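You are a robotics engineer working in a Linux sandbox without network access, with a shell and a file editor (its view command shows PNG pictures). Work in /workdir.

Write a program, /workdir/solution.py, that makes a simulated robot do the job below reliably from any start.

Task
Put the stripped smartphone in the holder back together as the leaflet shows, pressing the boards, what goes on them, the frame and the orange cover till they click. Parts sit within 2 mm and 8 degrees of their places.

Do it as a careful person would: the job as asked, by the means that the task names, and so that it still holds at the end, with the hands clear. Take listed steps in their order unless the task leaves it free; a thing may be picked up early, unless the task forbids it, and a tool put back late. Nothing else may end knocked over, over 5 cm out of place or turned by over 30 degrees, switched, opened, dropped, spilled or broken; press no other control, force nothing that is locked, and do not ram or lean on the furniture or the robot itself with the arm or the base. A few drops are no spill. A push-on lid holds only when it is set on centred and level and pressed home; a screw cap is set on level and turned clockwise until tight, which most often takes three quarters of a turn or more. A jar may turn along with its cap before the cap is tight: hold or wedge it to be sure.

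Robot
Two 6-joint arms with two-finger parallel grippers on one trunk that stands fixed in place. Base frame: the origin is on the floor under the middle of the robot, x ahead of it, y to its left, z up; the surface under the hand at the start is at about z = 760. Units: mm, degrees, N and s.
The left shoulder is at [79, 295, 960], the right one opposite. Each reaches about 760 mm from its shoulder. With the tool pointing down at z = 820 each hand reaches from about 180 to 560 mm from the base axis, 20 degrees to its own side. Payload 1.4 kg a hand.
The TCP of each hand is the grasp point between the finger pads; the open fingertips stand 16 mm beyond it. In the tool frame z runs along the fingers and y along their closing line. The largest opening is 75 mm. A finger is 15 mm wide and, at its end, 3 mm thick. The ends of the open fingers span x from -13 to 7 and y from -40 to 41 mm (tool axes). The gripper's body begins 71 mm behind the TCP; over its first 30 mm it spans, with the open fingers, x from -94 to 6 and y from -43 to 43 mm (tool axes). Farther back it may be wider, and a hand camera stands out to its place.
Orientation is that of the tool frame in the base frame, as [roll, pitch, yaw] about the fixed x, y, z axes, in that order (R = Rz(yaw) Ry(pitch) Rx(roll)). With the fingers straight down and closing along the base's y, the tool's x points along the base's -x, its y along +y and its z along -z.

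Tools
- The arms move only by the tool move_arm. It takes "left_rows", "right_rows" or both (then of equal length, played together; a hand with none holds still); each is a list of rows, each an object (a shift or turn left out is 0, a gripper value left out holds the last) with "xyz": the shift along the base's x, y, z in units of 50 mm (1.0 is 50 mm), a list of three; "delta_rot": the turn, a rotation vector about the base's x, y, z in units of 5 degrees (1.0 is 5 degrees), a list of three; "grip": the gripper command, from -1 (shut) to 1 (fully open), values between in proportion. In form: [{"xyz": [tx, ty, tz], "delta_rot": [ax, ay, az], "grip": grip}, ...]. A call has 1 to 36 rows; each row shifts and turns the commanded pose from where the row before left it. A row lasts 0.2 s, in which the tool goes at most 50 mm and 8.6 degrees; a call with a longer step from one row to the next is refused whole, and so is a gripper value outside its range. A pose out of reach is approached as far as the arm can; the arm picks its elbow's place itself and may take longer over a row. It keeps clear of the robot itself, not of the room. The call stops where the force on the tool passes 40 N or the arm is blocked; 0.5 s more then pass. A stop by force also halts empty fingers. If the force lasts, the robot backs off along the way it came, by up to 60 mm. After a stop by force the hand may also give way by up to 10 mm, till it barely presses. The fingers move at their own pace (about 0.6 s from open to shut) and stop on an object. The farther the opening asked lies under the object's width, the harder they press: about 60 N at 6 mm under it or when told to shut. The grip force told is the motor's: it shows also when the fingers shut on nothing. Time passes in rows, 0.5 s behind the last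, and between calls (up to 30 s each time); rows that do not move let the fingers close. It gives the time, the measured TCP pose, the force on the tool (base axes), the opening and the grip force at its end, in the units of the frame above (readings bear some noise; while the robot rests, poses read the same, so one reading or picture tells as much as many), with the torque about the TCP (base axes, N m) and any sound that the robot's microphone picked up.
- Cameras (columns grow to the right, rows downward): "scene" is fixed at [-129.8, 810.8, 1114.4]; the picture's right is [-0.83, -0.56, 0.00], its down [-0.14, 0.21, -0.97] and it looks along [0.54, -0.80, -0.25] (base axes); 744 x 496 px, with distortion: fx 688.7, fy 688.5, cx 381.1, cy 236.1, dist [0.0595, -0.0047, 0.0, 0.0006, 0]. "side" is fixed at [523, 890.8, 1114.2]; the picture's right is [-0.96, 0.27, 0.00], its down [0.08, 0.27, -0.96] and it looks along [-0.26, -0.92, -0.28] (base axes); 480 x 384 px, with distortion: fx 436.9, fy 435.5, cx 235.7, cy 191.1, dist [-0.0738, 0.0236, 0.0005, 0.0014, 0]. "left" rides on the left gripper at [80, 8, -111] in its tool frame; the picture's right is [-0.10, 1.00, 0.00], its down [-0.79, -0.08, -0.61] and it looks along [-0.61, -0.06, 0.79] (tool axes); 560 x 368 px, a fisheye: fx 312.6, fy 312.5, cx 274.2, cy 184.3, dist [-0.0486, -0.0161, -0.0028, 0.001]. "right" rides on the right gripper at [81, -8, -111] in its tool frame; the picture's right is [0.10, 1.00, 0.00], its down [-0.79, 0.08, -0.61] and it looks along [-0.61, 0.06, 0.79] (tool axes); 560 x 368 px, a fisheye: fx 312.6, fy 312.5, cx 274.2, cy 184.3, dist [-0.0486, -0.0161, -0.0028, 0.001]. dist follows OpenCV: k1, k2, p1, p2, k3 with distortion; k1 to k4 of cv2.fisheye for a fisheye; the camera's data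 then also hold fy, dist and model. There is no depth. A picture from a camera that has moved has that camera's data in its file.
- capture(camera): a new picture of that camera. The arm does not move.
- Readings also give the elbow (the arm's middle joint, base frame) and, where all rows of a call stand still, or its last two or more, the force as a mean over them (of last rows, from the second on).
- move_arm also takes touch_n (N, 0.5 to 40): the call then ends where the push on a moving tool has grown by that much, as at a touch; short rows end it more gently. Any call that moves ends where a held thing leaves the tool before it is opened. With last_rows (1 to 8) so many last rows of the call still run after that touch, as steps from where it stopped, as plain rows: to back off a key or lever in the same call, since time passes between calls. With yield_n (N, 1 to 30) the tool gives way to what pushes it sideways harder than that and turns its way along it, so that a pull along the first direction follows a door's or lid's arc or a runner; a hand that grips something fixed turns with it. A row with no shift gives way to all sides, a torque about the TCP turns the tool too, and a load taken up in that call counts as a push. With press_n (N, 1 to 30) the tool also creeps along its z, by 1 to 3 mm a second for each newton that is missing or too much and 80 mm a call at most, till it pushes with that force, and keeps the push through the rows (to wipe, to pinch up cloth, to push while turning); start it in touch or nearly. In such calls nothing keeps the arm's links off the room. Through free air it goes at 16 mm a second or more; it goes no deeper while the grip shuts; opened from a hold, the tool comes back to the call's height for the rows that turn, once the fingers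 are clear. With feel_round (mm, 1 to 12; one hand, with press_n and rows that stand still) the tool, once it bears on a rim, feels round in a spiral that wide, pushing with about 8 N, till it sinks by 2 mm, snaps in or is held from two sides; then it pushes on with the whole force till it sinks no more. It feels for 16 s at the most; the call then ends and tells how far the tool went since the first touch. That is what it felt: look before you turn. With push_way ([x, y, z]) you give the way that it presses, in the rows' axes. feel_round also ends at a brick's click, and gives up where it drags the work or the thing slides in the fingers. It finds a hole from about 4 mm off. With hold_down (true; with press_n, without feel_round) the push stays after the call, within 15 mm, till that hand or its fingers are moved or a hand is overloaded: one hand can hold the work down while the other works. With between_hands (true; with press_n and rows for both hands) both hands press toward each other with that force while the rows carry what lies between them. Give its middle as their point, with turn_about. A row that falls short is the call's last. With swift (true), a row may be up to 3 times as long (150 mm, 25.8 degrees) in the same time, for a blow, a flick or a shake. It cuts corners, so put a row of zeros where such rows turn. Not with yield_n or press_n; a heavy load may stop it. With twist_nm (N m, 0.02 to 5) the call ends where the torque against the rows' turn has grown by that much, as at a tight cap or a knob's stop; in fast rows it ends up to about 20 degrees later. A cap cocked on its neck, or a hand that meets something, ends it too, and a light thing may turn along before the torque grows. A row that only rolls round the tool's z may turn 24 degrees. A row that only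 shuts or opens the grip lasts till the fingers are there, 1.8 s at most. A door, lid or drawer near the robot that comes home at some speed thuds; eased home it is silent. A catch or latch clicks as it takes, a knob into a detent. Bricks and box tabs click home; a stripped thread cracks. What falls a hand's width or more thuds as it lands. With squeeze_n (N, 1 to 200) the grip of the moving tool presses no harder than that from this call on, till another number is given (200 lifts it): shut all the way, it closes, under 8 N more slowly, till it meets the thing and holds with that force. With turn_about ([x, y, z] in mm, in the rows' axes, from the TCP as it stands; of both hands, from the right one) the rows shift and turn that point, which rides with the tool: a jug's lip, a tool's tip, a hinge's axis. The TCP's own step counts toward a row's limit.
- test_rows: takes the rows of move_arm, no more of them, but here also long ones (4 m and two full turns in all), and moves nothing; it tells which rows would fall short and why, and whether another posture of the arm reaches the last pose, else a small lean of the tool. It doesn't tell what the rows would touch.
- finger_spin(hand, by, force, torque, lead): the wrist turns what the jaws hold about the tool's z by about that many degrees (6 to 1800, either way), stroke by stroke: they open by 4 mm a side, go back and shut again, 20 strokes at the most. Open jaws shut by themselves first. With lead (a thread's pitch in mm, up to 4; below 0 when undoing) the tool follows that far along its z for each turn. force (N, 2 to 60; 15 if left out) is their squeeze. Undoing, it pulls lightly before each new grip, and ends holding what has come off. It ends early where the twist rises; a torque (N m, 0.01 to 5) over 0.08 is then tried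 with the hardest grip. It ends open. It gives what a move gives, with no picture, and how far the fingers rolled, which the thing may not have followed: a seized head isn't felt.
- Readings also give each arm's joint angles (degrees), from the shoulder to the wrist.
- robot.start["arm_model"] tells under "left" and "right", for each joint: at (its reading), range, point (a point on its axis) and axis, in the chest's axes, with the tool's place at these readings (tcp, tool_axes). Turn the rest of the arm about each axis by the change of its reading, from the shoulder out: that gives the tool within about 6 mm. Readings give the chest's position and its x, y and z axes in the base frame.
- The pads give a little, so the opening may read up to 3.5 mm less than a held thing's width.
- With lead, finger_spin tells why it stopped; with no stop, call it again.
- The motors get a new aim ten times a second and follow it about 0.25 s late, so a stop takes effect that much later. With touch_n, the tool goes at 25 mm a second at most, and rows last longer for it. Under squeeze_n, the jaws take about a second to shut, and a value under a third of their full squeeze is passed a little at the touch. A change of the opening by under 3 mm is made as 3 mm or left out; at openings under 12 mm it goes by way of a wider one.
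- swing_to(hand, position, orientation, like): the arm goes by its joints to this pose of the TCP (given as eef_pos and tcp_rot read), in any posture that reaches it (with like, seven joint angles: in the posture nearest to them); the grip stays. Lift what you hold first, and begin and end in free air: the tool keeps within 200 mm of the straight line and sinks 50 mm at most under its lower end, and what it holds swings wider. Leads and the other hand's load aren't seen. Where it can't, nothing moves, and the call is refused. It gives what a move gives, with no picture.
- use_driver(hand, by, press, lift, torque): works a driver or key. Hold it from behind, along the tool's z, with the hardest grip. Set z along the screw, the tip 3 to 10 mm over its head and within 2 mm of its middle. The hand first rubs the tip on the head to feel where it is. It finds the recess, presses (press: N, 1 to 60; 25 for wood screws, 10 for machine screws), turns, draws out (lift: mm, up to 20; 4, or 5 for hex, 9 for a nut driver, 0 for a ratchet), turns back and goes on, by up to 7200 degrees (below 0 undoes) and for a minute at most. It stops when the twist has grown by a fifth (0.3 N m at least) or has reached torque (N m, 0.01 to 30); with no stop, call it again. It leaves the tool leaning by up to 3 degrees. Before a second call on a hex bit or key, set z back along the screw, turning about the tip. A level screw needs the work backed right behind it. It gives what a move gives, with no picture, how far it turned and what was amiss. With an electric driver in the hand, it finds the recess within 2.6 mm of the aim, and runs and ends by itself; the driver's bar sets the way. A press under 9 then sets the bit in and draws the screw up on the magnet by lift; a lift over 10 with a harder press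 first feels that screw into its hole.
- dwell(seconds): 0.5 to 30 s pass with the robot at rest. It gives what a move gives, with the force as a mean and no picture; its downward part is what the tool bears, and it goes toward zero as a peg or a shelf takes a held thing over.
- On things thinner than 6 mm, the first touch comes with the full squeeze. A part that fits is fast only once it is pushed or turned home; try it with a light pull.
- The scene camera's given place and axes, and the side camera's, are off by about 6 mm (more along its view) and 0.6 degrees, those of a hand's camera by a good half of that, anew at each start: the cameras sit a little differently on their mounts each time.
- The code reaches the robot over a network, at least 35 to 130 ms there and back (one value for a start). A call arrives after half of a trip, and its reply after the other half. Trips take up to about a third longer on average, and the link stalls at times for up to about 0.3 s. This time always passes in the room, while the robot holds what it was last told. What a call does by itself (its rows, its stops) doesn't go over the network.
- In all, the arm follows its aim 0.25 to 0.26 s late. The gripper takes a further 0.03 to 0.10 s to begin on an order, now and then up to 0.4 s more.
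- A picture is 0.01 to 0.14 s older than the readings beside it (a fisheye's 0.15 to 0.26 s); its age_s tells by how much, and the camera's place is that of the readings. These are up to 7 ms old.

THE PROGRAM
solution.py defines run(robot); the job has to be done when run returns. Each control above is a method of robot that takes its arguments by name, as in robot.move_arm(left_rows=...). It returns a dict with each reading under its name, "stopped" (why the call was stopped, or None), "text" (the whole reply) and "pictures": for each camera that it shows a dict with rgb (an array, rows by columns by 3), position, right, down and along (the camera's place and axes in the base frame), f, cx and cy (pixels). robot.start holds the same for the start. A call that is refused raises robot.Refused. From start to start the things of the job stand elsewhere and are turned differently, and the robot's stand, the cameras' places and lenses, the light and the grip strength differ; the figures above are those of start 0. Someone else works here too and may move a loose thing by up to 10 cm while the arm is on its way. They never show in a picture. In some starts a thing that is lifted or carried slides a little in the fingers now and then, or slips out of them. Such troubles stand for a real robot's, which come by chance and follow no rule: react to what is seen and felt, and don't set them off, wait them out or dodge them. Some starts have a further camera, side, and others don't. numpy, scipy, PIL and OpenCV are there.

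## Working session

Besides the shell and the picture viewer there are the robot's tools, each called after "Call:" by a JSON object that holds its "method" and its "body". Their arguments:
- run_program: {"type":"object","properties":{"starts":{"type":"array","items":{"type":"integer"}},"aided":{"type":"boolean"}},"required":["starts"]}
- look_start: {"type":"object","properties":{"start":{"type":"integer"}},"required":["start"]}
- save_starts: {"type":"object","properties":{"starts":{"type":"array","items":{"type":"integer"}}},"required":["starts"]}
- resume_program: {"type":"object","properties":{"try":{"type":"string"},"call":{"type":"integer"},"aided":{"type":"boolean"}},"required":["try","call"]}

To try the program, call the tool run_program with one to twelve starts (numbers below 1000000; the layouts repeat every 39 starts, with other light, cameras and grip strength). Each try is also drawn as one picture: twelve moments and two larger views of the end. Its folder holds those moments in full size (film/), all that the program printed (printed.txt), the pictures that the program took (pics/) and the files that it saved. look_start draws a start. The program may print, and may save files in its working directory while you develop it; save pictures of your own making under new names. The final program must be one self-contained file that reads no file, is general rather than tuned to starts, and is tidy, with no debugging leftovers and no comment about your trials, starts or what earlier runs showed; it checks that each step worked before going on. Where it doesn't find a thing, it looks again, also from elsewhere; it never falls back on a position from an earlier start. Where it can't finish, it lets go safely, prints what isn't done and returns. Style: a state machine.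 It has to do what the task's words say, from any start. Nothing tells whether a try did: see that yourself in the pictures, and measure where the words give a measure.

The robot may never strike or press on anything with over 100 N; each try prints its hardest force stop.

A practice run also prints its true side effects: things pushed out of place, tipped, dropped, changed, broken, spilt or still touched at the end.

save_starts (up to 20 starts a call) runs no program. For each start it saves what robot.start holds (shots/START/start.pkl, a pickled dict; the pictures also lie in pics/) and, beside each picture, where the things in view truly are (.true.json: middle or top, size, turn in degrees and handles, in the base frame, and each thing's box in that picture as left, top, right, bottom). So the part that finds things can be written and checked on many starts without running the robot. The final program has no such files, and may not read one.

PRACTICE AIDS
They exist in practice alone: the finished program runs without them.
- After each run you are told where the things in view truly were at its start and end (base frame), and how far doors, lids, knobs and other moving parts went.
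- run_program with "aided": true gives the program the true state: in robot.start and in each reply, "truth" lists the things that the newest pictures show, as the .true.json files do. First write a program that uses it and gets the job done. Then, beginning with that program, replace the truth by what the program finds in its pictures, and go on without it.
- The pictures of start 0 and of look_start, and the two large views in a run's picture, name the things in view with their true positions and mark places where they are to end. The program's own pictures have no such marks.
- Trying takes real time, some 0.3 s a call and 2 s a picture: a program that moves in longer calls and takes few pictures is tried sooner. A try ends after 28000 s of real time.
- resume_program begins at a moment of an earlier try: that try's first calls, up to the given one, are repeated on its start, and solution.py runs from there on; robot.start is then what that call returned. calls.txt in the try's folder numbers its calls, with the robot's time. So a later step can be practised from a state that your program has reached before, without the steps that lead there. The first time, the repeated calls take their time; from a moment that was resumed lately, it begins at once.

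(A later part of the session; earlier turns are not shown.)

```bash
cd /workdir/dev; cat src/60_plan.py src/50_grasp.py
```

```text
# ---------------------------------------------------------------- what lies where

def block(x0, x1, y0, y1, z0, z1):
    return np.array([[x0, y0, z0], [x1, y1, z1]], float)


GROUND = np.array([block(*MAT, -20, 0), block(TABLE_EDGE, 600, -900, 900, -40, TABLE_Z)])
HOLDER_BLOCKS = np.array([block(-HOLDER[0], HOLDER[0], -HOLDER[1], HOLDER[1], 0, HOLDER[2]), KNOB_CORNERS[[0, -1]],
                          block(-29.5, 29.5, -70, 70, 0, FLOOR_Z), *[block(*jaw, 0, JAW_Z) for jaw in JAWS]])


class Bench:
    """What is known of the parts' places."""

    def __init__(self):
        self.parts = make_parts()
        self.poses = {}
        self.stands = {}        # where parts were found on their stands
        self.headings = Counter()
        self.seated = []
        self.holder = np.eye(4)

    def seat(self, part):
        return (self.seat(part.on) if part.on else self.holder) @ part.seat

    def note(self, part, placed):
        if part.on_stand:       # it is laid out the way round in which it goes in, which may not show
            last = self.headings[part]
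            placed = min((placed @ symmetry for symmetry in part.turns()), key=lambda p: abs(heading(turn("z", -last) @ p)))
            self.headings[part] = heading(placed)
        known = self.stands.get(part)
        if on_stand(part, placed) and (known is None or not 3 < apart(known, placed)[0] < 30):      # or it has slid on it
            self.stands[part] = placed
        self.poses[part] = placed

    def obstacles(self, without, near):
        """The things about a place that the fingers may meet."""
        things = [(np.eye(4), GROUND), (self.holder, HOLDER_BLOCKS)]
        things += [(placed, part.stand[None]) for part, placed in self.stands.items()]
        things += [(placed, part.blocks + np.array([[-2], [2]]) * on_stand(part, placed))     # a touch would fell it
                   for part, placed in self.poses.items() if part is not without]
        reach = 75 + without.radius / 2
        return things[:2] + [(placed, blocks) for placed, blocks in things[2:]
                             if np.linalg.norm(placed[:2, 3] - near[:2]) < np.abs(blocks[..., :2]).max() + reach]


# ---------------------------------------------------------------- planning

CORNERS = np.array([(1, 1), (1, -1), (-1, 1), (-1, -1)], float)
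HOVER = 22.0


def entry(part, way, raised=0):
    """A part's pose over its seat, tipped so that one corner dips in a little way off its own corner of the seat.

    Its far side may be raised by some degrees, which lets the hand lean out to a seat that is far off.
    """
    if part.guide is Guide.POCKET:
        tilt = np.clip(1.1 / (2 * part.half - part.shortfall), np.minimum(2.6 * DEG, 1.6 / part.half), 8 * DEG)
    else:
        tilt = np.array([4.0, 0.9]) * DEG * (part.guide is Guide.LID)
    tilt[0] = raised * DEG or tilt[0]
    corner = way * part.half
    tipped = pose(from_vector(np.array([-way[1] * tilt[1], way[0] * tilt[0], 0])))
    return shift(*(corner - way * part.shortfall)) @ tipped @ shift(*-corner)


def sits_well(part, off):
    """Whether a part that is off its seat by this twist lies in its pocket."""
    limits = [1.3, 1.3, 0.9, *[min(7, 90 / part.radius) * DEG] * 2, (6 if part.symmetry <= 4 else 180) * DEG]
    return bool(np.all(np.abs(off) < limits))


def strain(q):
    """How badly a posture suits fine work."""
    if q is None or q[2] < 16 * DEG:
        return math.inf
    return (max(0, 60 - q[2] / DEG) / 16) ** 2 + (max(0, abs(q[4] / DEG - 90) - 60) / 8) ** 2


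@dataclass
class Hold:
    """An arm's way to hold a part."""
    arm: Arm
    grasp: Grasp
    cost: float
    ways: list = None       # the corners by which it can then go into its seat, best first
    raised: float = 0.0     # the far side of the part as it goes in
    turned: np.ndarray = None       # the pose of the part as it is to be picked
    opening: float = 0.0
    laid: np.ndarray = None     # the part's pose where it is let go, if it is not to go to its seat
    settled: np.ndarray = None      # and after that

    @property
    def kind(self):
        return self.arm.name, self.grasp.grip.axis, self.grasp.bearing, round(self.grasp.lean / 10)


class Planner:
    """Chooses how to get one part to its seat, if need be by way of other places on the mat."""

    def __init__(self, bench, arms, part):
        self.bench, self.arms, self.part = bench, arms, part
        self.failures = Counter()
        self.holds = self.seat_holds(0) or sorted(self.seat_holds(7) + self.seat_holds(10), key=lambda hold: hold.cost)

    def seat_holds(self, raised):
        """The holds with which the part can be put into its seat, best first."""
        part, goal, holds = self.part, self.bench.seat(self.part), []
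        things = [] if part.long else self.bench.obstacles(part, goal[:3, 3])[2:]      # long ones lie over the rest
        loose = [(self.bench.seat(other), other.blocks) for other in self.bench.seated if other.small and not other.clicks]
        for grasp, arm in itertools.product(upright_grasps(part), self.arms):
            width = grasp.grip.width
            hand = goal @ (entry(part, CORNERS[-1], raised) if raised else np.eye(4)) @ grasp.hand
            q = arm.reach(hand, width + 4)
            if strain(q) == math.inf or arm.reach(shift(z=part.rim + 10) @ hand, width + 4, q) is None:
                continue
            room = gap_to(apply(hand, finger_points(width + 3)), things)
            ways = []
            for way in CORNERS[2:] if raised else CORNERS:
                tipped = shift(z=0.8) @ goal @ entry(part, way, raised)
                cost = strain(arm.reach(shift(z=part.rim + 3) @ tipped @ grasp.hand, width, q))
                if cost < math.inf:
                    gap = min(gap_to(apply(tipped @ grasp.hand, finger_points(width)), things),
                              gap_to(apply(tipped, part.skirt), things) + 0.7)
                    fingers = apply(shift(z=-1.8) @ tipped @ grasp.hand, finger_points(width))      # it may ride up in them
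                    cost += 2 * max(0, 1.5 - gap) + 2.5 * max(0, 2.5 - gap_to(fingers, loose)) * (not part.long)
                    ways.append((cost, len(ways), way))
            ways = sorted(ways)[:2] + [w for w in sorted(ways)[2:] if w[0] < min(ways)[0] + 2]
            if ways and room > -1:
                cost = grasp.cost + abs(grasp.lean) / 25 + strain(q) / 2 + np.mean([w[0] for w in ways[:2]])
                cost += 2 * max(0, 1 - room) + 2 * (len(ways) < 2) + raised / 3
                cost += 1.5 * max(0, 3 - gap_to(apply(hand, finger_points(width + 3)), loose)) * (not part.long)
                slid = apply(hand, finger_points(width)) + np.outer((-1.8, 1.8), goal[:3, 1 - grasp.grip.axis])[:, None]
                cost += 6 * (gap_to(np.vstack(slid), things) < 0.3)     # a wedged finger would lift the phone
                holds.append(Hold(arm, grasp, cost, [w[2] for w in ways], raised))
        return sorted(holds, key=lambda hold: hold.cost)

    def widest(self, grasp):
        """How much wider than the part the fingers can open at its seat before they meet a neighbour."""
        hand, spares = self.bench.seat(self.part) @ grasp.hand, (9, 7, 5, 3.5, 2.5)
        things = [] if self.part.long else self.bench.obstacles(self.part, hand[:3, 3])[2:]
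        gaps = [gap_to(apply(hand, finger_points(grasp.grip.width + spare)), things) for spare in spares]
        return next(spare for spare, gap in zip(spares, gaps) if gap > min(1.5, gaps[-1] - 0.1))

    def blame(self, hold):
        """Makes a hold that has failed, and those like it, dearer."""
        self.failures[hold.kind] += 1
        self.holds = sorted((replace(h, cost=h.cost + 1.5 * (h.kind == hold.kind)) for h in self.holds), key=lambda h: h.cost)

    def pick_cost(self, hold, placed, things=None):
        """What it costs to take the part as it lies with a hold, and how wide to open for it."""
        hand, width = placed @ hold.grasp.hand, hold.grasp.grip.width
        q = hold.arm.reach(hand, width + 10)
        if strain(q) == math.inf or hold.arm.reach(shift(z=HOVER) @ hand, width + 10, q) is None:
            return math.inf, 0
        things, best = things or self.bench.obstacles(self.part, placed[:3, 3]), (math.inf, 0)
        gap_shut = gap_to(apply(hand, finger_points(width)), things)
        for spare in (10, 7, 4):
            opening = min(width + spare, FULL_OPENING)
            gap = min(gap_to(apply(hand, finger_points(opening)), things), gap_shut)
            cost = strain(q) + (10 - spare) / 4 + 1.5 * max(0, 1.4 - gap) + 8 * (gap < 0.2)
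            best = min(best, (cost if gap > -0.5 else math.inf, opening))
            if gap >= min(1.4, gap_shut):
                break
        top = apply(placed, self.part.middle) + 2 * UP
        sight = top + np.outer(np.arange(4, 40, 4), unit(apply(hand, hold.arm.mount[:3, 3]) - top))
        hidden = self.part.small and best[0] < math.inf and gap_to(sight, things) < 1.5
        return best[0] + 3 * hidden, best[1]

    def picks(self, holds, placed, margin=0.0):
        """Those of these sorted holds that take the part as it lies, best first, down to a margin behind the best."""
        things, picks, least = self.bench.obstacles(self.part, placed[:3, 3]), [], math.inf
        for hold in holds:
            if hold.cost > least + margin:
                break
            for symmetry in [np.eye(4)] if self.part.on_stand or hold.grasp.laying else self.part.turns():
                cost, opening = self.pick_cost(hold, placed @ symmetry, things)
                if cost < math.inf:
                    picks.append(replace(hold, cost=hold.cost + cost, turned=placed @ symmetry, opening=opening))
                    least = min(least, picks[-1].cost)
        return sorted(picks, key=lambda pick: pick.cost)

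    def moves(self, placed, grasps=None):
        """Holds for laying the part down elsewhere, each with the quarter turns that it leaves to do."""
        moves, up = [], tuple(np.round(placed[2, :3], 2))
        for grasp, arm in itertools.product(grasps or moving_grasps(self.part, up, over_holder(placed[:3, 3])), self.arms):
            hold = Hold(arm, grasp, grasp.cost)
            left = quarter_turns(hand_pose((0, 0, 0), 0, grasp.laying[1]) @ inverse(grasp.hand))
            moves.append((replace(hold, cost=hold.cost + 1.5 * self.failures[hold.kind]), left))
        return sorted(moves, key=lambda move: move[0].cost)

    def prospect(self, placed):
        """What it costs to go on from a pose."""
        turns = quarter_turns(placed)
        holds = [hold for hold, left in self.moves(placed) if left < turns] if turns else self.holds[:16]
        picks = self.picks(holds, placed)
        return 20 * turns + (picks[0].cost if picks else 16)

    def free_places(self):
        """Handy places on the mat with room for the part: for either arm, and for both."""
        part, places = self.part, []
        grid = np.array(list(itertools.product(range(-170, 60, 20), range(-300, 301, 20), [3])), float)
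        room = np.array([min(over_mat(at) + 6, gap_to(at[None], self.bench.obstacles(part, at)[1:])) for at in grid])
        cramped = np.where(room < min(part.half) + 12, math.inf, np.maximum(0, part.radius + 22 - room) * (4 if part.small else 2))
        spans = [np.abs(np.linalg.norm((grid - arm.shoulder)[:, :2], axis=1) - 380) for arm in self.arms]
        for costs in (np.max(spans, axis=0), *spans):
            costs = costs + cramped + 0.1 * np.abs(grid[:, 1])
            for _ in range(2):
                for place in places:
                    costs[np.linalg.norm(grid - place, axis=1) < 45] = math.inf
                if costs.min() < math.inf:
                    places.append(grid[costs.argmin()])
        return places

    def lay_down(self, picks):
        """The best of these holds and places for laying the part down, or None."""
        part, best, prospects = self.part, None, {}
        for index, place in enumerate(self.free_places()):
            things = self.bench.obstacles(part, place)
            for pick, bearing in itertools.product(picks, range(0, 360, 30)):
                laid, settled = (resting(part, hand_pose((0, 0, 0), bearing, lean) @ inverse(pick.grasp.hand), place, 0.0)
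                                 for lean in pick.grasp.laying or [pick.grasp.lean] * 2)
                key = index, tuple(np.round(settled[:3, :3], 1).flat)
                if best and pick.cost + prospects.get(key, -8) > best.cost:
                    continue
                outline = apply(settled, part.skirt[::3])
                if over_mat(outline).min() < 2 or gap_to(outline, things[1:]) < 5:
                    continue
                cost, opening = self.pick_cost(pick, laid, things)
                if cost < math.inf:
                    if key not in prospects:
                        prospects[key] = self.prospect(settled)
                    cost += pick.cost + prospects[key]
                    if not best or cost < best.cost:
                        best = replace(pick, cost=cost, laid=laid, settled=settled)
        return best

    def next_move(self, aside=False):
        """How to pick the part where it lies, and where to take it; None if there is no way."""
        placed = self.bench.poses[self.part]
        level = placed[2, 2] > math.cos((7 if self.part.small else 10) * DEG)
        direct = self.picks(self.holds, placed)[:1] if level and not aside else []
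        if direct and direct[0].cost < self.holds[0].cost + 3.5:
            return direct[0]
        moves, picks = self.moves(placed), []
        for turns in range(3):
            found = self.picks([hold for hold, left in moves if left == turns], placed, 4)
            picks += list({pick.kind: pick for pick in found[::-1]}.values())[::-1][:6]
        staged = self.lay_down(picks)
        if direct and (not staged or direct[0].cost < staged.cost + 7):
            return direct[0]
        if not staged and self.part.tumbles and not over_holder(placed[:3, 3]):
            staged = self.lay_down(self.picks([hold for hold, _ in self.moves(placed, lump_grasps(self.part, placed))], placed, 2)[:4])
        return staged

    def press_pose(self, placed):
        """The arm, and the pose of its hand, for pressing the part with the fingertips."""
        part, options = self.part, []
        things = [] if part.shell else self.bench.obstacles(part, placed[:3, 3])[2:]
        top = max(s.z[1] for s in part.shapes if s.solid and s.covers(np.array([part.press_at + [0, part.press_opening / 2]]), 1)[0])
        for arm, bearing, lean in itertools.product(self.arms, (0, 180) if part.press_opening else range(0, 360, 30),
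                                                    (-15, 0, 10, 20, 30, 38)):
            point = TIP + [np.sign(lean) * TIP_HALF, 0, 0]
            hand = placed @ hand_pose((*part.press_at, top), bearing, lean) @ shift(*-point)
            q = arm.reach(shift(z=8) @ hand, part.press_opening)
            if strain(q) < math.inf:
                gap = gap_to(apply(hand, finger_points(part.press_opening)), things)
                cost = strain(q) + abs(lean) / 25 + 2 * max(0, 1.5 - gap) + np.ptp(q - arm.q) / 4
                options.append((cost, len(options), arm, hand, point))
        if not options:
            raise Trouble("no hand reaches the part to press it")
        return min(options)[2:]


def viewpoints(arms, point):
    """Postures from which a hand's camera sees a point well, each with its cost and the way to the camera."""
    found, height = [], 45 if over_holder(point, 45) else 28
    for arm, swing, lean in itertools.product(arms, (0, -35, 35, -70, 70, -100, 100), (-20, 0, 15, 30, 40)):
        out = point - arm.shoulder
        hand = hand_pose(point, math.atan2(out[1], out[0]) / DEG + swing, lean) @ shift(-10, 0, -48)
        hand = shift(z=max(0, height - apply(hand, tip_corners(FULL_OPENING))[:, 2].min())) @ hand
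        q = arm.reach(hand)
        eye = apply(hand, arm.mount[:3, 3])
        if strain(q) < math.inf and arm.from_stand(np.linspace(point, eye, 12)) > 0:
            sight = unit(eye - point)
            over_edge = max(0, over_mat(point + sight) - over_mat(point)) * (over_mat(point) < 0)
            found.append((strain(q) / 8 + np.abs(q - arm.q).max() / 2 + 4 * max(0, 0.7 - sight[2]) + 7 * over_edge, arm, q, sight))
    return found


# ---------------------------------------------------------------- grasps

def finger_points(opening):
    """Points over the lower ends of both fingers."""
    zs, backs, thicks = np.array(FINGER_SECTIONS)[::-1].T
    rows = []
    for z in TIP_Z - np.array([0, 1.5, 3, 5, 7.5, 10, 14, 18, 23, 29, 36]):
        back, thick = np.interp(z, zs, backs), np.interp(z, zs, thicks)
        rows += itertools.product(np.linspace(back, TIP_HALF, 7), opening / 2 + np.linspace(0, thick, 3), [z])
    return np.vstack([rows, np.array(rows) * [1, -1, 1]])


def tip_corners(opening):
    return np.array(list(itertools.product((-TIP_HALF, TIP_HALF), np.outer((-1, 1), opening / 2 + np.array([0, TIP_THICK])).flat,
                                           [TIP_Z])))


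def gap_to(points, obstacles):
    """The least distance of points from blocks, given as (pose, [low corners, high corners]) pairs."""
    gap = math.inf
    for placed, blocks in obstacles:
        local = apply(inverse(placed), points)[:, None]
        beyond = np.maximum(blocks[:, 0] - local, local - blocks[:, 1])
        gap = min(gap, (np.linalg.norm(np.maximum(beyond, 0), axis=2) + np.minimum(beyond.max(2), 0)).min())
    return gap


@dataclass
class Grasp:
    grip: Grip
    hand: np.ndarray        # in the part's frame
    cost: float
    bearing: float
    lean: float
    laying: tuple = None    # the hand's leans as it lets go of the part, and once the part has settled


def make_grasps(part, grip, bearing, lean, floors):
    """Ways to lay the pads on a grip's faces: the fullest one, and some to either side of it.

    The floors are pairs of an upward direction in the part's frame and the height over the part's
    lowest point that the fingertips have to keep in it.
    """
    attitude, along = hand_pose((0, 0, 0), bearing, lean), np.eye(3)[1 - grip.axis]
    half = np.array([grip.length / 2, np.ptp(grip.z) / 2])
    middle = np.array([*grip.middle, np.mean(grip.z)])
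    basis = np.array([along, UP])
    slides = np.unique(np.round(np.r_[np.arange(-9, 9.1, 1.0), np.linspace(-0.7, 0.7, 5) * half[0]]))
    places = np.array(list(itertools.product(slides, np.arange(-7.5, 7.6, 0.25))))
    origins = middle + places @ basis - TIP_Z * attitude[:3, 2]
    corners = apply(attitude, tip_corners(grip.width))
    kept = np.all([origins @ up + (corners @ up).min() >= (part.corners @ up).min() + height for up, height in floors], 0)
    origins = origins[kept]
    counts = np.array([math.ceil(2 * half[0]), 7])
    face = (np.indices(counts).reshape(2, -1).T + 0.5) / counts * 2 * half - half
    x, _, z = np.moveaxis((middle + face @ basis - origins[:, None]) @ attitude[:3, :3], 2, 0)
    inside = np.clip(np.minimum.reduce([TIP_Z - z, TIP_HALF - x, 0.75 * (x + TIP_HALF) + 0.66 * (TIP_Z - z)]) / 0.8 + 0.5, 0, 1)
    areas = inside.mean(1) * 4 * half.prod()
    off = np.abs(inside @ face[:, 0]) / (inside.sum(1) + 1e-6)
    merits = np.sqrt(np.minimum(areas, 45)) - 3 * off / max(half[0], 6) + 0.02 * origins[:, 2]
    merits[areas < 2.3] = -math.inf
    grasps, sideways = [], origins @ unit(np.cross(floors[0][0], np.eye(3)[grip.axis]))
    while len(grasps) < 5 + 2 * (len(floors) > 1) and np.isfinite(merits).any():
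        best = merits.argmax()
        grasps.append(Grasp(grip, shift(*origins[best]) @ attitude, grip.cost - merits[best], bearing, lean))
        merits[np.abs(sideways - sideways[best]) < max(1.9, 0.3 * half[0])] = -math.inf
    return [grasp for grasp in grasps if grasp.cost < grasps[0].cost + 2.5]


BEARINGS = ((90, -90), (0, 180))      # of a hand that closes along a part's x, or along its y
LEAN_LIMITS = (-33, 40)


@functools.cache
def upright_grasps(part):
    """The grasps with which a part can be set on its seat."""
    return [grasp for grip in part.grips if grip.seats for bearing in BEARINGS[grip.axis]
            for lean in (-30, -15, 0, 10, 20, 30, 38) for grasp in make_grasps(part, grip, bearing, lean, [(UP, grip.floor)])]


def quarter_turns(placed):
    """How many quarter turns a part is from upright."""
    return round(math.acos(np.clip(placed[2, 2], -1, 1)) / (90 * DEG))


@functools.cache
def moving_grasps(part, up, on_phone):
    """Grasps for laying a part down elsewhere, on the same face or a quarter turn nearer to upright."""
    grasps = []
    for grip in part.grips:
        floor = 1.0 if part.small and not on_phone else grip.floor
        for bearing in BEARINGS[grip.axis] if abs(up[grip.axis]) < 0.5 else ():
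            x, _, z = apply(turn("z", -bearing), up)
            lies = math.atan2(-x, z) / DEG
            face = 90 * round(lies / 90)
            ends = {face, 0} if abs(face) < 180 else {face, face - 90, face + 90}
            for end, lean in itertools.product(ends, (LEAN_LIMITS[0], -15, 0, 15, 30, LEAN_LIMITS[1])):
                settled = lies + lean - end
                laid = float(np.clip(settled, *LEAN_LIMITS))
                if abs(settled - laid) < 22:
                    later_up = (turn("z", bearing) @ turn("y", laid - lies - lean))[:3, 2]
                    found = make_grasps(part, grip, bearing, lies + lean, [(np.array(up), floor), (later_up, floor)])
                    extra = abs(settled - laid) / 8 + (abs(lean) + abs(laid)) / 50
                    grasps += [replace(g, cost=g.cost + extra, laying=(laid, settled)) for g in found]
    return sorted(grasps, key=lambda grasp: grasp.cost)


def lump_grasps(part, placed):
    """Grasps that take a part as it comes, for want of a pair of faces in reach; it will turn in them."""
    corners, grasps = apply(placed, part.corners), []
    for bearing, lean, aside, deeper in itertools.product(range(0, 360, 15), (-30, 0, 30), (-6, -3, 0, 3, 6), (-1.5, 1)):
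        hand = hand_pose(corners.mean(0), bearing, lean) @ shift(aside, 0, deeper - TIP_Z)
        width = np.ptp(corners @ hand[:3, 1])
        grip = Grip(1, (0, 0), width, 0, (0, 0), 0, seats=False, give=width - part.height + 1.5)
        grasps.append(Grasp(grip, inverse(placed) @ hand, width + abs(aside) / 3 - 2 * deeper, bearing, lean, (lean, lean)))
    return grasps
```

```bash
cd /workdir/dev; cat src/40_arm.py
```

```text
# ---------------------------------------------------------------- an arm

class Trouble(Exception):
    """A step that didn't go as planned."""


class Dropped(Trouble):
    """The part has left the fingers."""


class Blocked(Trouble):
    """The hand has met something, or takes its own firm push for that; it has eased off."""


def gently(start, end, degrees):
    """Postures up to the end, so many degrees apart at most: the wrist trails fast joints, and the hand swings out."""
    return list(np.linspace(start, end, 1 + math.ceil(np.abs(end - start).max() / (degrees * DEG) + 1e-9))[1:])


class Chain:
    """An arm's joints as its motors reckon them, in the base frame."""

    def __init__(self, start, name):
        model = start["arm_model"][name]
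        chest = pose(np.array(start["chest axes"]).T, start["chest position"])
        self.used = [i for i, (low, high) in enumerate(model["range"]) if high > low]
        self.zero = np.array(model["at"])[self.used] * DEG
        self.limits = np.array(model["range"])[self.used].T * DEG
        self.points = apply(chest, model["point"])[self.used]
        self.axes = unit(np.array(model["axis"]) @ chest[:3, :3].T)[self.used]
        self.tool = chest @ pose(np.array(model["tool_axes"]).T, model["tcp"])
        self.tool[:3, :3] = Rotation.from_matrix(self.tool[:3, :3]).as_matrix()

    def forward(self, q):
        """The tool's pose and its Jacobian."""
        rotation, place, axes, points = np.eye(3), np.zeros(3), [], []
        for axis, point, angle in zip(self.axes, self.points, q - self.zero):
            axes.append(rotation @ axis)
            points.append(rotation @ point + place)
            rotation = rotation @ spin(axis, angle)
            place = points[-1] - rotation @ point
        tool = pose(rotation, place) @ self.tool
        a, r = np.array(axes).T, (tool[:3, 3] - np.array(points)).T
        return tool, np.array([a[1] * r[2] - a[2] * r[1], a[2] * r[0] - a[0] * r[2], a[0] * r[1] - a[1] * r[0], *a])

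    def guess(self, goal):
        """Rough joint angles for a pose; None where the arm is too short for it."""
        upper, fore = np.linalg.norm(np.diff(self.points[1:4], axis=0), axis=1)
        shoulder = self.points[1] - self.points[0]
        x, y, z = apply(goal, WRIST) - self.points[0]
        bearing = math.atan2(y, x)
        pitch = math.atan2(goal[0, 2] * math.cos(bearing) + goal[1, 2] * math.sin(bearing), -goal[2, 2])
        out = math.hypot(x, y) - math.hypot(*shoulder[:2]) - WRIST_LINK * math.sin(pitch)
        up = z - shoulder[2] + WRIST_LINK * math.cos(pitch)
        span = math.hypot(out, up)
        if span > upper + fore + 2:
            return None
        bend = max(0.25, 2 * math.acos(min(1.0, span / (upper + fore))))
        raised = math.atan2(out, up) - bend / 2
        roll = (math.atan2(-goal[0, 1], goal[1, 1]) - bearing + math.pi) % (2 * math.pi) - math.pi
        return np.array([bearing * self.axes[0, 2], raised, bend + 0.25, math.pi - pitch - raised - bend - 0.25,
                         math.pi / 2, roll * self.axes[5, 2]])

    def solve(self, goal, q, margin=0.0):
        """Joint angles for a pose, sought from q on; None where it is out of reach."""
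        weights, last = np.array([1, 1, 1, 200, 200, 200.0]), math.inf
        for count in range(60):
            tool, jacobian = self.forward(q)
            miss = miss_between(tool, goal) * weights
            size = np.linalg.norm(miss)
            if size < 0.01:
                return q
            if count > 8 and size > 0.97 * last:
                break
            a, last = jacobian * weights[:, None], size
            change = np.linalg.solve(a.T @ a + np.eye(6) * (0.1 + 5 * size), a.T @ miss)
            q = np.clip(q + change * min(1, 0.5 / np.abs(change).max()), self.limits[0] + margin, self.limits[1] - margin)
        return None


class Arm:
    """One arm with its hand and camera. Poses are those of the true hand, in the mat frame.

    A Kalman filter learns from each picture of the bench how the true hand differs from the
    readings: the base's pose, joint offsets, sag, the tool's seat and the joints' passing play.
    """

    BASE, OFFSET, SAG, SEAT, PLAY = slice(0, 6), slice(6, 12), slice(12, 15), slice(15, 21), slice(21, 27)
    PLAY_SPREAD = np.array([0.16, 0.1, 0.12, 0.24, 0.2, 0.2]) * DEG
    FRICTION = np.array([0.34, 0.97, 0.58, 0.29, 0.4, 0.53]) * DEG      # by how much a joint trails its aim
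    LEAST = np.array([0.03, 0.04, 0.08, 0.08, 0.08, 0.2]) * DEG     # smaller steps aren't worth a kick
    STIFFNESS = np.array([80, 80, 80, 10, 10, 10.0]) * 1000     # N mm a radian
    FLEX = 0.07     # the share of a load by which the links bend
    MOST_LAG = 118.0        # the robot takes an aim that stays farther off for a blocked arm

    def __init__(self, robot, name, sounds):
        self.robot, self.name, self.sounds = robot, name, sounds
        self.side = 1 if name == "left" else -1
        self.chain = Chain(robot.start, name)
        self.gripped = None     # the opening at which the fingers hold a part
        self.clicked = False
        self.read(robot.start)
        self.aim = self.q.copy()
        self.mount = inverse(self.reading) @ View(robot.start["pictures"][name]).camera
        self.base = np.eye(4)
        self.state = np.zeros(27)
        self.state[[4, 7]] = -0.8 * DEG, 0.65 * DEG
        self.spread = np.diag(np.concatenate([
            [20, 30, 5, 0.5 * DEG, 0.5 * DEG, 3 * DEG], np.array([1, 1, 1.5, 2.5, 2.5, 2.5]) * DEG,
            np.full(3, 0.7 * DEG), [0.5, 0.5, 0.5, 0.25 * DEG, 0.25 * DEG, 0.25 * DEG], self.PLAY_SPREAD]) ** 2)
        self.seen_at = self.q.copy()
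        self.stickiness = np.ones(6)
        self.load = np.zeros(6)     # the part of the aim that makes the hand press
        self.rest = self.chain.solve(hand_pose((270, 340 * self.side, 1000), 10 * self.side), self.q)

    # -- where the hand is

    def read(self, reply):
        self.reply = reply
        angles = Rotation.from_euler("xyz", reply[self.name + "_tcp_rot"], degrees=True)
        self.reading = pose(angles.as_matrix(), reply[self.name + "_eef_pos"])
        joints = np.array(reply[self.name + "_joint angles"])[self.chain.used] * DEG
        tool, jacobian = self.chain.forward(joints)
        weights = np.repeat([1 / 0.04, 1 / (0.035 * DEG)], 3)
        slopes = jacobian * weights[:, None]
        self.q = joints + np.linalg.solve(slopes.T @ slopes + np.eye(6) / (0.05 * DEG) ** 2,
                                          slopes.T @ (weights * miss_between(tool, self.reading)))
        self.force = np.array(reply.get(self.name + "_mean force", reply[self.name + "_force"]))
        self.opening, self.squeeze = reply[self.name + "_width"], reply[self.name + "_grasp_force"]
        heard = str(reply.get("heard"))
        self.sounds.update(snap=heard.count("snap"), pop=heard.count("pop"))
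        if "snap" in heard or "pop" in heard:
            self.clicked = heard.rfind("snap") > heard.rfind("pop")

    def slack(self, q, state):
        """True joint angles less the read ones."""
        slack = state[self.OFFSET] + state[self.PLAY]
        slack[1:4] += state[self.SAG] * [math.sin(q[1]) + math.sin(q[1] + q[2]) - 1.5,
                                        math.sin(q[1] + q[2]) - 0.8, math.cos(q[1] + q[2] + q[3]) + 0.9]
        return slack

    def hand_at(self, q, state=None):
        state = self.state if state is None else state
        tool = self.chain.forward(q + self.slack(q, state))[0]
        return from_twist(state[self.BASE]) @ self.base @ tool @ from_twist(state[self.SEAT])

    @property
    def hand(self):
        return self.hand_at(self.q)

    @property
    def kick(self):
        """A passing push of the aim that overcomes friction, which grows with the shoulder's load."""
        return (self.FRICTION + [0, 0.52 * DEG * abs(math.sin(self.q[1])), 0, 0, 0, 0]) * self.stickiness

    @property
    def shoulder(self):
        return apply(self.base, self.chain.points[0])

    def joints_for(self, hand, near=None, margin=2.0):
        """The readings at which the true hand has this pose, or None."""
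        tool = inverse(from_twist(self.state[self.BASE]) @ self.base) @ hand @ inverse(from_twist(self.state[self.SEAT]))
        guess = self.chain.guess(tool)
        q = None if guess is None else self.chain.solve(tool, guess if near is None else near, -4 * DEG)
        if q is None:
            return None
        q = q - self.slack(q, self.state)
        low, high = self.chain.limits
        return q if np.all(q > low + margin * DEG) and np.all(q < high - margin * DEG) else None

    def capture(self):
        """A picture from the hand's camera, with the readings that belong to it."""
        view = View(self.robot.capture(camera=self.name)["pictures"][self.name])
        view.q, view.opening = self.q, self.opening
        return view

    def inside(self, view):
        """A view as one of the hand's own frame, for looking at what the fingers hold."""
        view = copy.copy(view)
        view.camera = self.mount
        view.hide_hand(self.mount, 1)
        return view

    def locate(self, view, edges, cargo=()):
        """Finds the bench in a picture, learns from it, and gives the view its true camera pose."""
        if self.load.any():     # a hand that presses is bent, and teaches nothing
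            known = self.state.copy(), self.spread.copy(), self.seen_at, self.load
            self.load = np.zeros(6)
            self.spread[self.PLAY, self.PLAY] += np.diag((2 * self.PLAY_SPREAD) ** 2)
            self.locate(view, edges, cargo)
            self.state, self.spread, self.seen_at, self.load = known
            return view
        kept = np.ones(27)
        kept[self.PLAY] = 0.9 * np.exp(-np.abs(view.q - self.seen_at) / (1.5 * DEG))
        self.state, self.spread, self.seen_at = self.state * kept, self.spread * np.outer(kept, kept), view.q
        self.spread[self.PLAY, self.PLAY] += np.diag((1 - kept[self.PLAY] ** 2) * self.PLAY_SPREAD ** 2)
        hand = self.hand_at(view.q)
        view.camera = hand @ self.mount
        view.hide_hand(self.mount, 3, cargo)
        slopes = np.array([to_twist(hand @ inverse(self.hand_at(view.q, self.state + nudge))) / 1e-4
                           for nudge in 1e-4 * np.eye(27)]).T
        information = np.linalg.inv(slopes @ self.spread @ slopes.T)
        fit = fit_edges([(view, edges)], np.eye(4), information, (6, 4, 2.5, 1.5))
        if fit.share < 0.5 or np.trace(np.linalg.inv(information)[:3, :3]) > 10 ** 2:
            tries = [fit_edges([(view, edges)], guess, information, (10, 7, 4, 2.5, 1.5), np.eye(4))
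                     for guess in find_bench(view)]
            fit = max([fit] + tries, key=lambda f: f.matched)
        view.fit = fit      # dev
        if fit.matched > 40 and fit.share > 0.3:
            gain = self.spread @ slopes.T @ information
            self.state = self.state + gain @ to_twist(fit.pose)
            self.spread = self.spread - gain @ (np.linalg.inv(information) - np.linalg.inv(fit.information)) @ gain.T
            self.spread = (self.spread + self.spread.T) / 2
            view.camera = inverse(fit.pose) @ view.camera
            left = inverse(self.hand_at(view.q)) @ view.camera @ inverse(self.mount)
            self.state[self.SEAT] = to_twist(from_twist(self.state[self.SEAT]) @ left)
        view.hand = view.camera @ inverse(self.mount)
        return view

    def find_mount(self, views):
        """Learns from the fingers' outlines how the camera truly sits on the hand."""
        for view in views:
            view.camera = np.eye(4)
        sights = [(view, moved(finger_edges(view.opening), inverse(self.mount))) for view in views]
        tries = [fit_edges(sights, shift(x, y), certainty((2, 2, 4), 0.2), (8, 5, 3, 2, 1.5), np.eye(4))
                 for x in (-3, 0, 3) for y in (-3, 0, 3)]
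        fit = max(tries, key=lambda f: f.matched)
        self.mount = self.mount @ inverse(fit.pose)
        return fit

    # -- room

    def clearance(self, hand, opening=FULL_OPENING):
        """How far the hand's body keeps from the bench, the leaflet and the robot's stand."""
        hull = apply(hand, HAND_HULL)
        near_holder = np.all(np.abs(hull[:, :2]) < np.array(HOLDER[:2]) + 30, axis=1)
        gaps = [(hull[:, 2] - np.where(near_holder, 32, 11)).min()]
        hull = np.vstack([hull, apply(hand, finger_corners(opening, 1)), apply(hand, finger_corners(opening, -1))])
        aside = np.maximum(LEAFLET_SPAN[0] - hull[:, 1], hull[:, 1] - LEAFLET_SPAN[1]) - 25
        gaps.append(np.maximum((hull - LEAFLET_FOOT) @ LEAFLET_NORMAL, aside).min())
        return min(*gaps, self.from_stand(hull))

    def from_stand(self, points):
        """How far points keep from the robot's stand and shoulders."""
        points = apply(inverse(self.base), points)
        return min(np.maximum(points[:, 0] - STAND_FRONT, points[:, 2] - STAND_TOP).min() - 10,
                   np.linalg.norm(np.abs(points[:, :2]) - np.abs(self.chain.points[0, :2]), axis=1).min() - PILLAR)

    def reach(self, hand, opening=FULL_OPENING, near=None):
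        """Joint angles for a pose that leaves the hand room, or None."""
        return self.joints_for(hand, near) if self.clearance(hand, opening) > 3 else None

    def above(self, q):
        """Postures that lead from this one up to the travelling height."""
        hand, postures = self.hand_at(q), []
        inward = unit((self.shoulder - hand[:3, 3]) * [1, 1, 0])
        while hand[2, 3] < TRAVEL_Z - 1:
            rise = min(TRAVEL_Z - hand[2, 3], 25.0)
            for draw in (0, 0.3, 0.7, 1.5):
                higher = shift(*(rise * (UP + draw * inward))) @ hand
                found = self.joints_for(higher, postures[-1] if postures else q, 0.5)
                if found is not None and found[2] > min(q[2], 14 * DEG) - DEG:
                    break
            else:
                break
            hand = higher
            postures += gently(postures[-1] if postures else q, found, 3)
        return postures

    def passable(self, start, end):
        ends = [self.hand_at(start), self.hand_at(end)]
        hands = [self.hand_at(start + (end - start) * part) for part in np.linspace(0, 1, 14)[1:-1]]
        return (min(map(self.clearance, hands)) > min(15, *(self.clearance(hand) - 3 for hand in ends))
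                and min(hand[2, 3] for hand in hands) > min(TRAVEL_Z, *(hand[2, 3] for hand in ends)) - 8)

    def route(self, end):
        """Postures that lead to a goal over everything on the bench."""
        out, back = [self.aim] + self.above(self.aim), [end] + self.above(end)
        ways = [[]]
        for part in (0.3, 0.6, 1.0):
            ways.append([q + part * (self.rest - q) * [0, 1, 1, 1, 1, 0] for q in (out[-1], back[-1])])
        for way in ways:
            stops = [out[-1]] + way + [back[-1]]
            if all(self.passable(a, b) for a, b in zip(stops, stops[1:])):
                break
        return out[1:] + way + back[::-1]

    # -- moving

    def rows(self, path):
        tools = [self.chain.forward(q)[0] for q in [self.aim, *path]]
        return [{"xyz": ((b[:3, 3] - a[:3, 3]) / 50).tolist(),
                 "delta_rot": (to_vector(b[:3, :3] @ a[:3, :3].T) / (5 * DEG)).tolist()}
                for a, b in zip(tools, tools[1:])]

    def play(self, path, opening=None, **options):
        """Sends joint angles as rows."""
        rows = self.rows(path)
        if opening is not None:
            rows[0]["grip"] = float(np.clip(2 * opening / FULL_OPENING - 1, -1, 1))
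        for chunk in np.array_split(rows, math.ceil(len(rows) / 36)):
            self.read(self.robot.move_arm(**{self.name + "_rows": list(chunk)}, **options))
            if self.reply["stopped"]:
                self.aim, self.load = self.q.copy(), np.zeros(6)
            if self.gripped and (self.opening < self.gripped - 2.5 or self.squeeze < 8 or "left the tool" in str(self.reply["stopped"])):
                self.aim, self.gripped = self.q.copy(), None
                raise Dropped("the part slipped out of the fingers")
            if self.reply["stopped"]:
                return False
        self.aim = np.array(path[-1])
        return True

    def ramp(self, stops, speed=35.0, start=None):
        """Joint angles from the aim through these postures, in steps that a row can make."""
        path = []
        for start, end in zip([self.aim if start is None else start] + stops, stops):
            knots = [self.chain.forward(start + (end - start) * part)[0] for part in np.linspace(0, 1, 7)]
            steps = np.array([apart(a, b) for a, b in zip(knots, knots[1:])])
            count = max(1, math.ceil(6.3 * (steps / (speed, min(7.5, speed))).max()))
            path += [start + (end - start) * i / count for i in range(1, count + 1)]
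        return path

    def travel(self, end, opening=None):
        """Goes to a posture through free air."""
        if end is None:
            raise Trouble(f"the {self.name} arm doesn't reach that far")
        self.stickiness = np.ones(6)
        for _ in range(3):
            path = self.ramp(self.route(end))
            way = np.sign(end - ([self.aim] + path)[max(len(path) - 3, 0)])
            went = self.play(path + [end + 0.9 * way * self.kick, end], opening)
            if went and np.all(np.array(apart(self.hand, self.hand_at(end))) < (14, 3)):
                return
            self.aim = self.q.copy()
        raise Trouble(f"the {self.name} arm can't get to its goal")

    def slopes(self, point, q):
        """How a point of the hand moves, and the hand turns, with each joint."""
        jacobian = np.kron(np.eye(2), self.base[:3, :3]) @ self.chain.forward(q + self.slack(q, self.state))[1]
        jacobian[:3] += np.cross(jacobian[3:].T, self.hand_at(q)[:3, :3] @ point).T
        return jacobian

    def step(self, stops, speed=12.0, opening=None, first=()):
        """Moves through these postures, with a kick that frees the joints from friction."""
        end = stops[-1]
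        change = end - ([self.q] + stops)[-2]
        way = np.sign(change) * (np.abs(change) > self.LEAST)
        path = self.ramp([*first, *(q + way * self.kick for q in self.ramp(stops, speed, self.q))])
        if not self.play(path + [end, end], opening):
            raise Blocked(f"the {self.name} hand met something")

    def line(self, goal, point=TIP):
        """Postures that carry a point of the hand straight to where it is in a pose, a row apart."""
        start, stops = self.hand @ shift(*point), [self.q]
        miss = miss_between(start, goal @ shift(*point))
        count = math.ceil(max(np.linalg.norm(miss[:3]) / 12, np.linalg.norm(miss[3:]) / (3 * DEG), 0.1))
        for part in np.arange(1, count + 1) / count:
            there = pose(from_vector(part * miss[3:]) @ start[:3, :3], start[:3, 3] + part * miss[:3])
            q = self.joints_for(there @ shift(*-point), stops[-1], 1.0)
            if q is None:
                raise Trouble(f"the {self.name} arm doesn't reach that far")
            stops += gently(stops[-1], q, 1.5)
        return stops[1:]

    def glide(self, goal, point=TIP, speed=12.0, opening=None):
        self.aim = self.q.copy()
        self.step(self.line(goal, point), speed, opening)

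    def servo(self, goal, mm, degrees=1.0, point=TIP, tries=10):
        """Brings a point of the hand to where it is in a pose near by; tells whether it got within the tolerance."""
        tolerance = np.concatenate([np.broadcast_to(mm, 3), np.broadcast_to(degrees, 3) * DEG])
        weights = tolerance[:3].min() / tolerance
        for count in range(tries + 1):
            miss = miss_between(self.hand @ shift(*point), goal @ shift(*point))
            self.aim = self.q.copy()
            self.count = count      # dev
            if np.abs(miss / tolerance).max() < 1 + max(count - tries / 2, 0) / tries:
                return True
            if count == tries:
                return False
            if np.linalg.norm(miss[:3]) > 5 or np.linalg.norm(miss[3:]) > 2.5 * DEG:
                self.glide(shift(z=np.clip(-0.25 * miss[2], 0, 5)) @ goal, point)       # long steps scatter
                continue
            slopes = self.slopes(point, self.q) * weights[:, None]
            reluctance = np.diag(np.array([0.2, 0.3, 1, 0.6, 1, 0.8]) * (1 if count else 0.3) / DEG) ** 2
            change = np.linalg.solve(slopes.T @ slopes + reluctance, slopes.T @ (weights * miss))
            before = self.q
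            self.step([self.aim + change * (0.7 if count else 0.9)])
            made, asked = (self.q - before) * np.sign(change), np.abs(change) > 1.5 * self.LEAST
            self.stickiness *= np.where(asked & (made < 0.2 * np.abs(change)), 1.08, 1)
            self.stickiness *= np.where(asked & (made > 1.5 * np.abs(change) + self.LEAST), 0.9, 1)
            self.stickiness = np.clip(self.stickiness, 0.7, 1.4)

    def land(self, drop, early, point=TIP):
        """Goes straight down onto what lies this far below, or up to so much higher, and stays lightly on it."""
        self.aim, start = self.q.copy(), apply(self.hand, point)[2]
        self.step(self.line(shift(z=-drop - 3.5) @ self.hand, point), 3.0)
        for _ in range(3):
            if start - apply(self.hand, point)[2] < drop - early:       # friction has held the arm up
                self.play([self.aim + self.line(shift(z=-2) @ self.hand, point)[-1] - self.q] * 2)
        self.load = self.aim - self.q

    def bear(self, forces, point=TIP, stops=None):
        """Presses with these forces in turn at a point of the hand, which meanwhile passes through postures."""
        anchor, path = self.aim - self.load - self.q, []
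        for force, q in zip(forces, stops or [self.q] * len(forces)):
            slopes = self.slopes(point, q)
            self.load = slopes[:3].T @ force / self.STIFFNESS
            if stops:       # a joint that lags on its way down would lift the hand off
                self.load += self.kick * np.sign(stops[-1] - self.q) * (slopes[2] * (stops[-1] - self.q) < -0.5)
            else:       # a stretched arm digs in, or lifts off, where its shoulder lags behind a sideways move
                dive = abs(slopes[2, 1]) * np.linalg.solve(slopes, [*force[:2], 0, 0, 0, 0])[1]
                self.load[1] += self.kick[1] * np.interp(dive, (-7.8, -3, 2, 9.5), (-0.8, 0, 0, 1.4))
            path.append(anchor + q + self.load)
        lag = np.linalg.norm(slopes[:3] @ self.load)
        if lag > self.MOST_LAG:
            self.load *= self.MOST_LAG / lag
            path += [path[-1], path[-1], anchor + q + self.load]
        if not self.play(self.ramp(path) + path[-1:]):
            raise Blocked(f"the {self.name} hand met something")

    def ease(self):
        """Stops pressing, all but enough to keep the hand from springing up."""
        goal = self.q + np.clip(self.load, -self.kick, self.kick) * [0, 0.6, 0.6, 0, 0, 0] - self.FLEX * self.load
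        self.load = np.zeros(6)
        self.play(self.ramp([goal + 0.25 * (self.aim - goal), goal], 7) + [goal])

    def lift(self, rise):
        """Stops pressing and rises, straight or, where the arm is too short for that, towards the shoulder."""
        self.load = np.zeros(6)
        inward = unit((self.shoulder - self.hand[:3, 3]) * [1, 1, 0])
        goals = [shift(*(rise * (UP + draw * inward))) @ self.hand for draw in (0, 0.3, 0.8)]
        goal = next((goal for goal in goals if self.joints_for(goal, self.q, 1.0) is not None), goals[0])
        with contextlib.suppress(Blocked):
            self.step(self.line(goal), 8, None, self.ramp([self.q]) + [self.q])
        for _ in range(2):
            if self.hand[2, 3] < goal[2, 3] - 0.4 * rise:
                log("  lift short", goal[2, 3] - self.hand[2, 3], rise)  # dev
                self.glide(shift(z=goal[2, 3] - self.hand[2, 3]) @ self.hand, speed=5)

    def grip(self, opening, squeeze):
        self.gripped = None
        self.play([self.aim] * (2 + min(5, int(abs(opening - self.opening) / 3))), opening, squeeze_n=squeeze)

    def park(self):
        if np.abs(self.q - self.rest).max() > 3 * DEG:
            self.travel(self.rest)
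```

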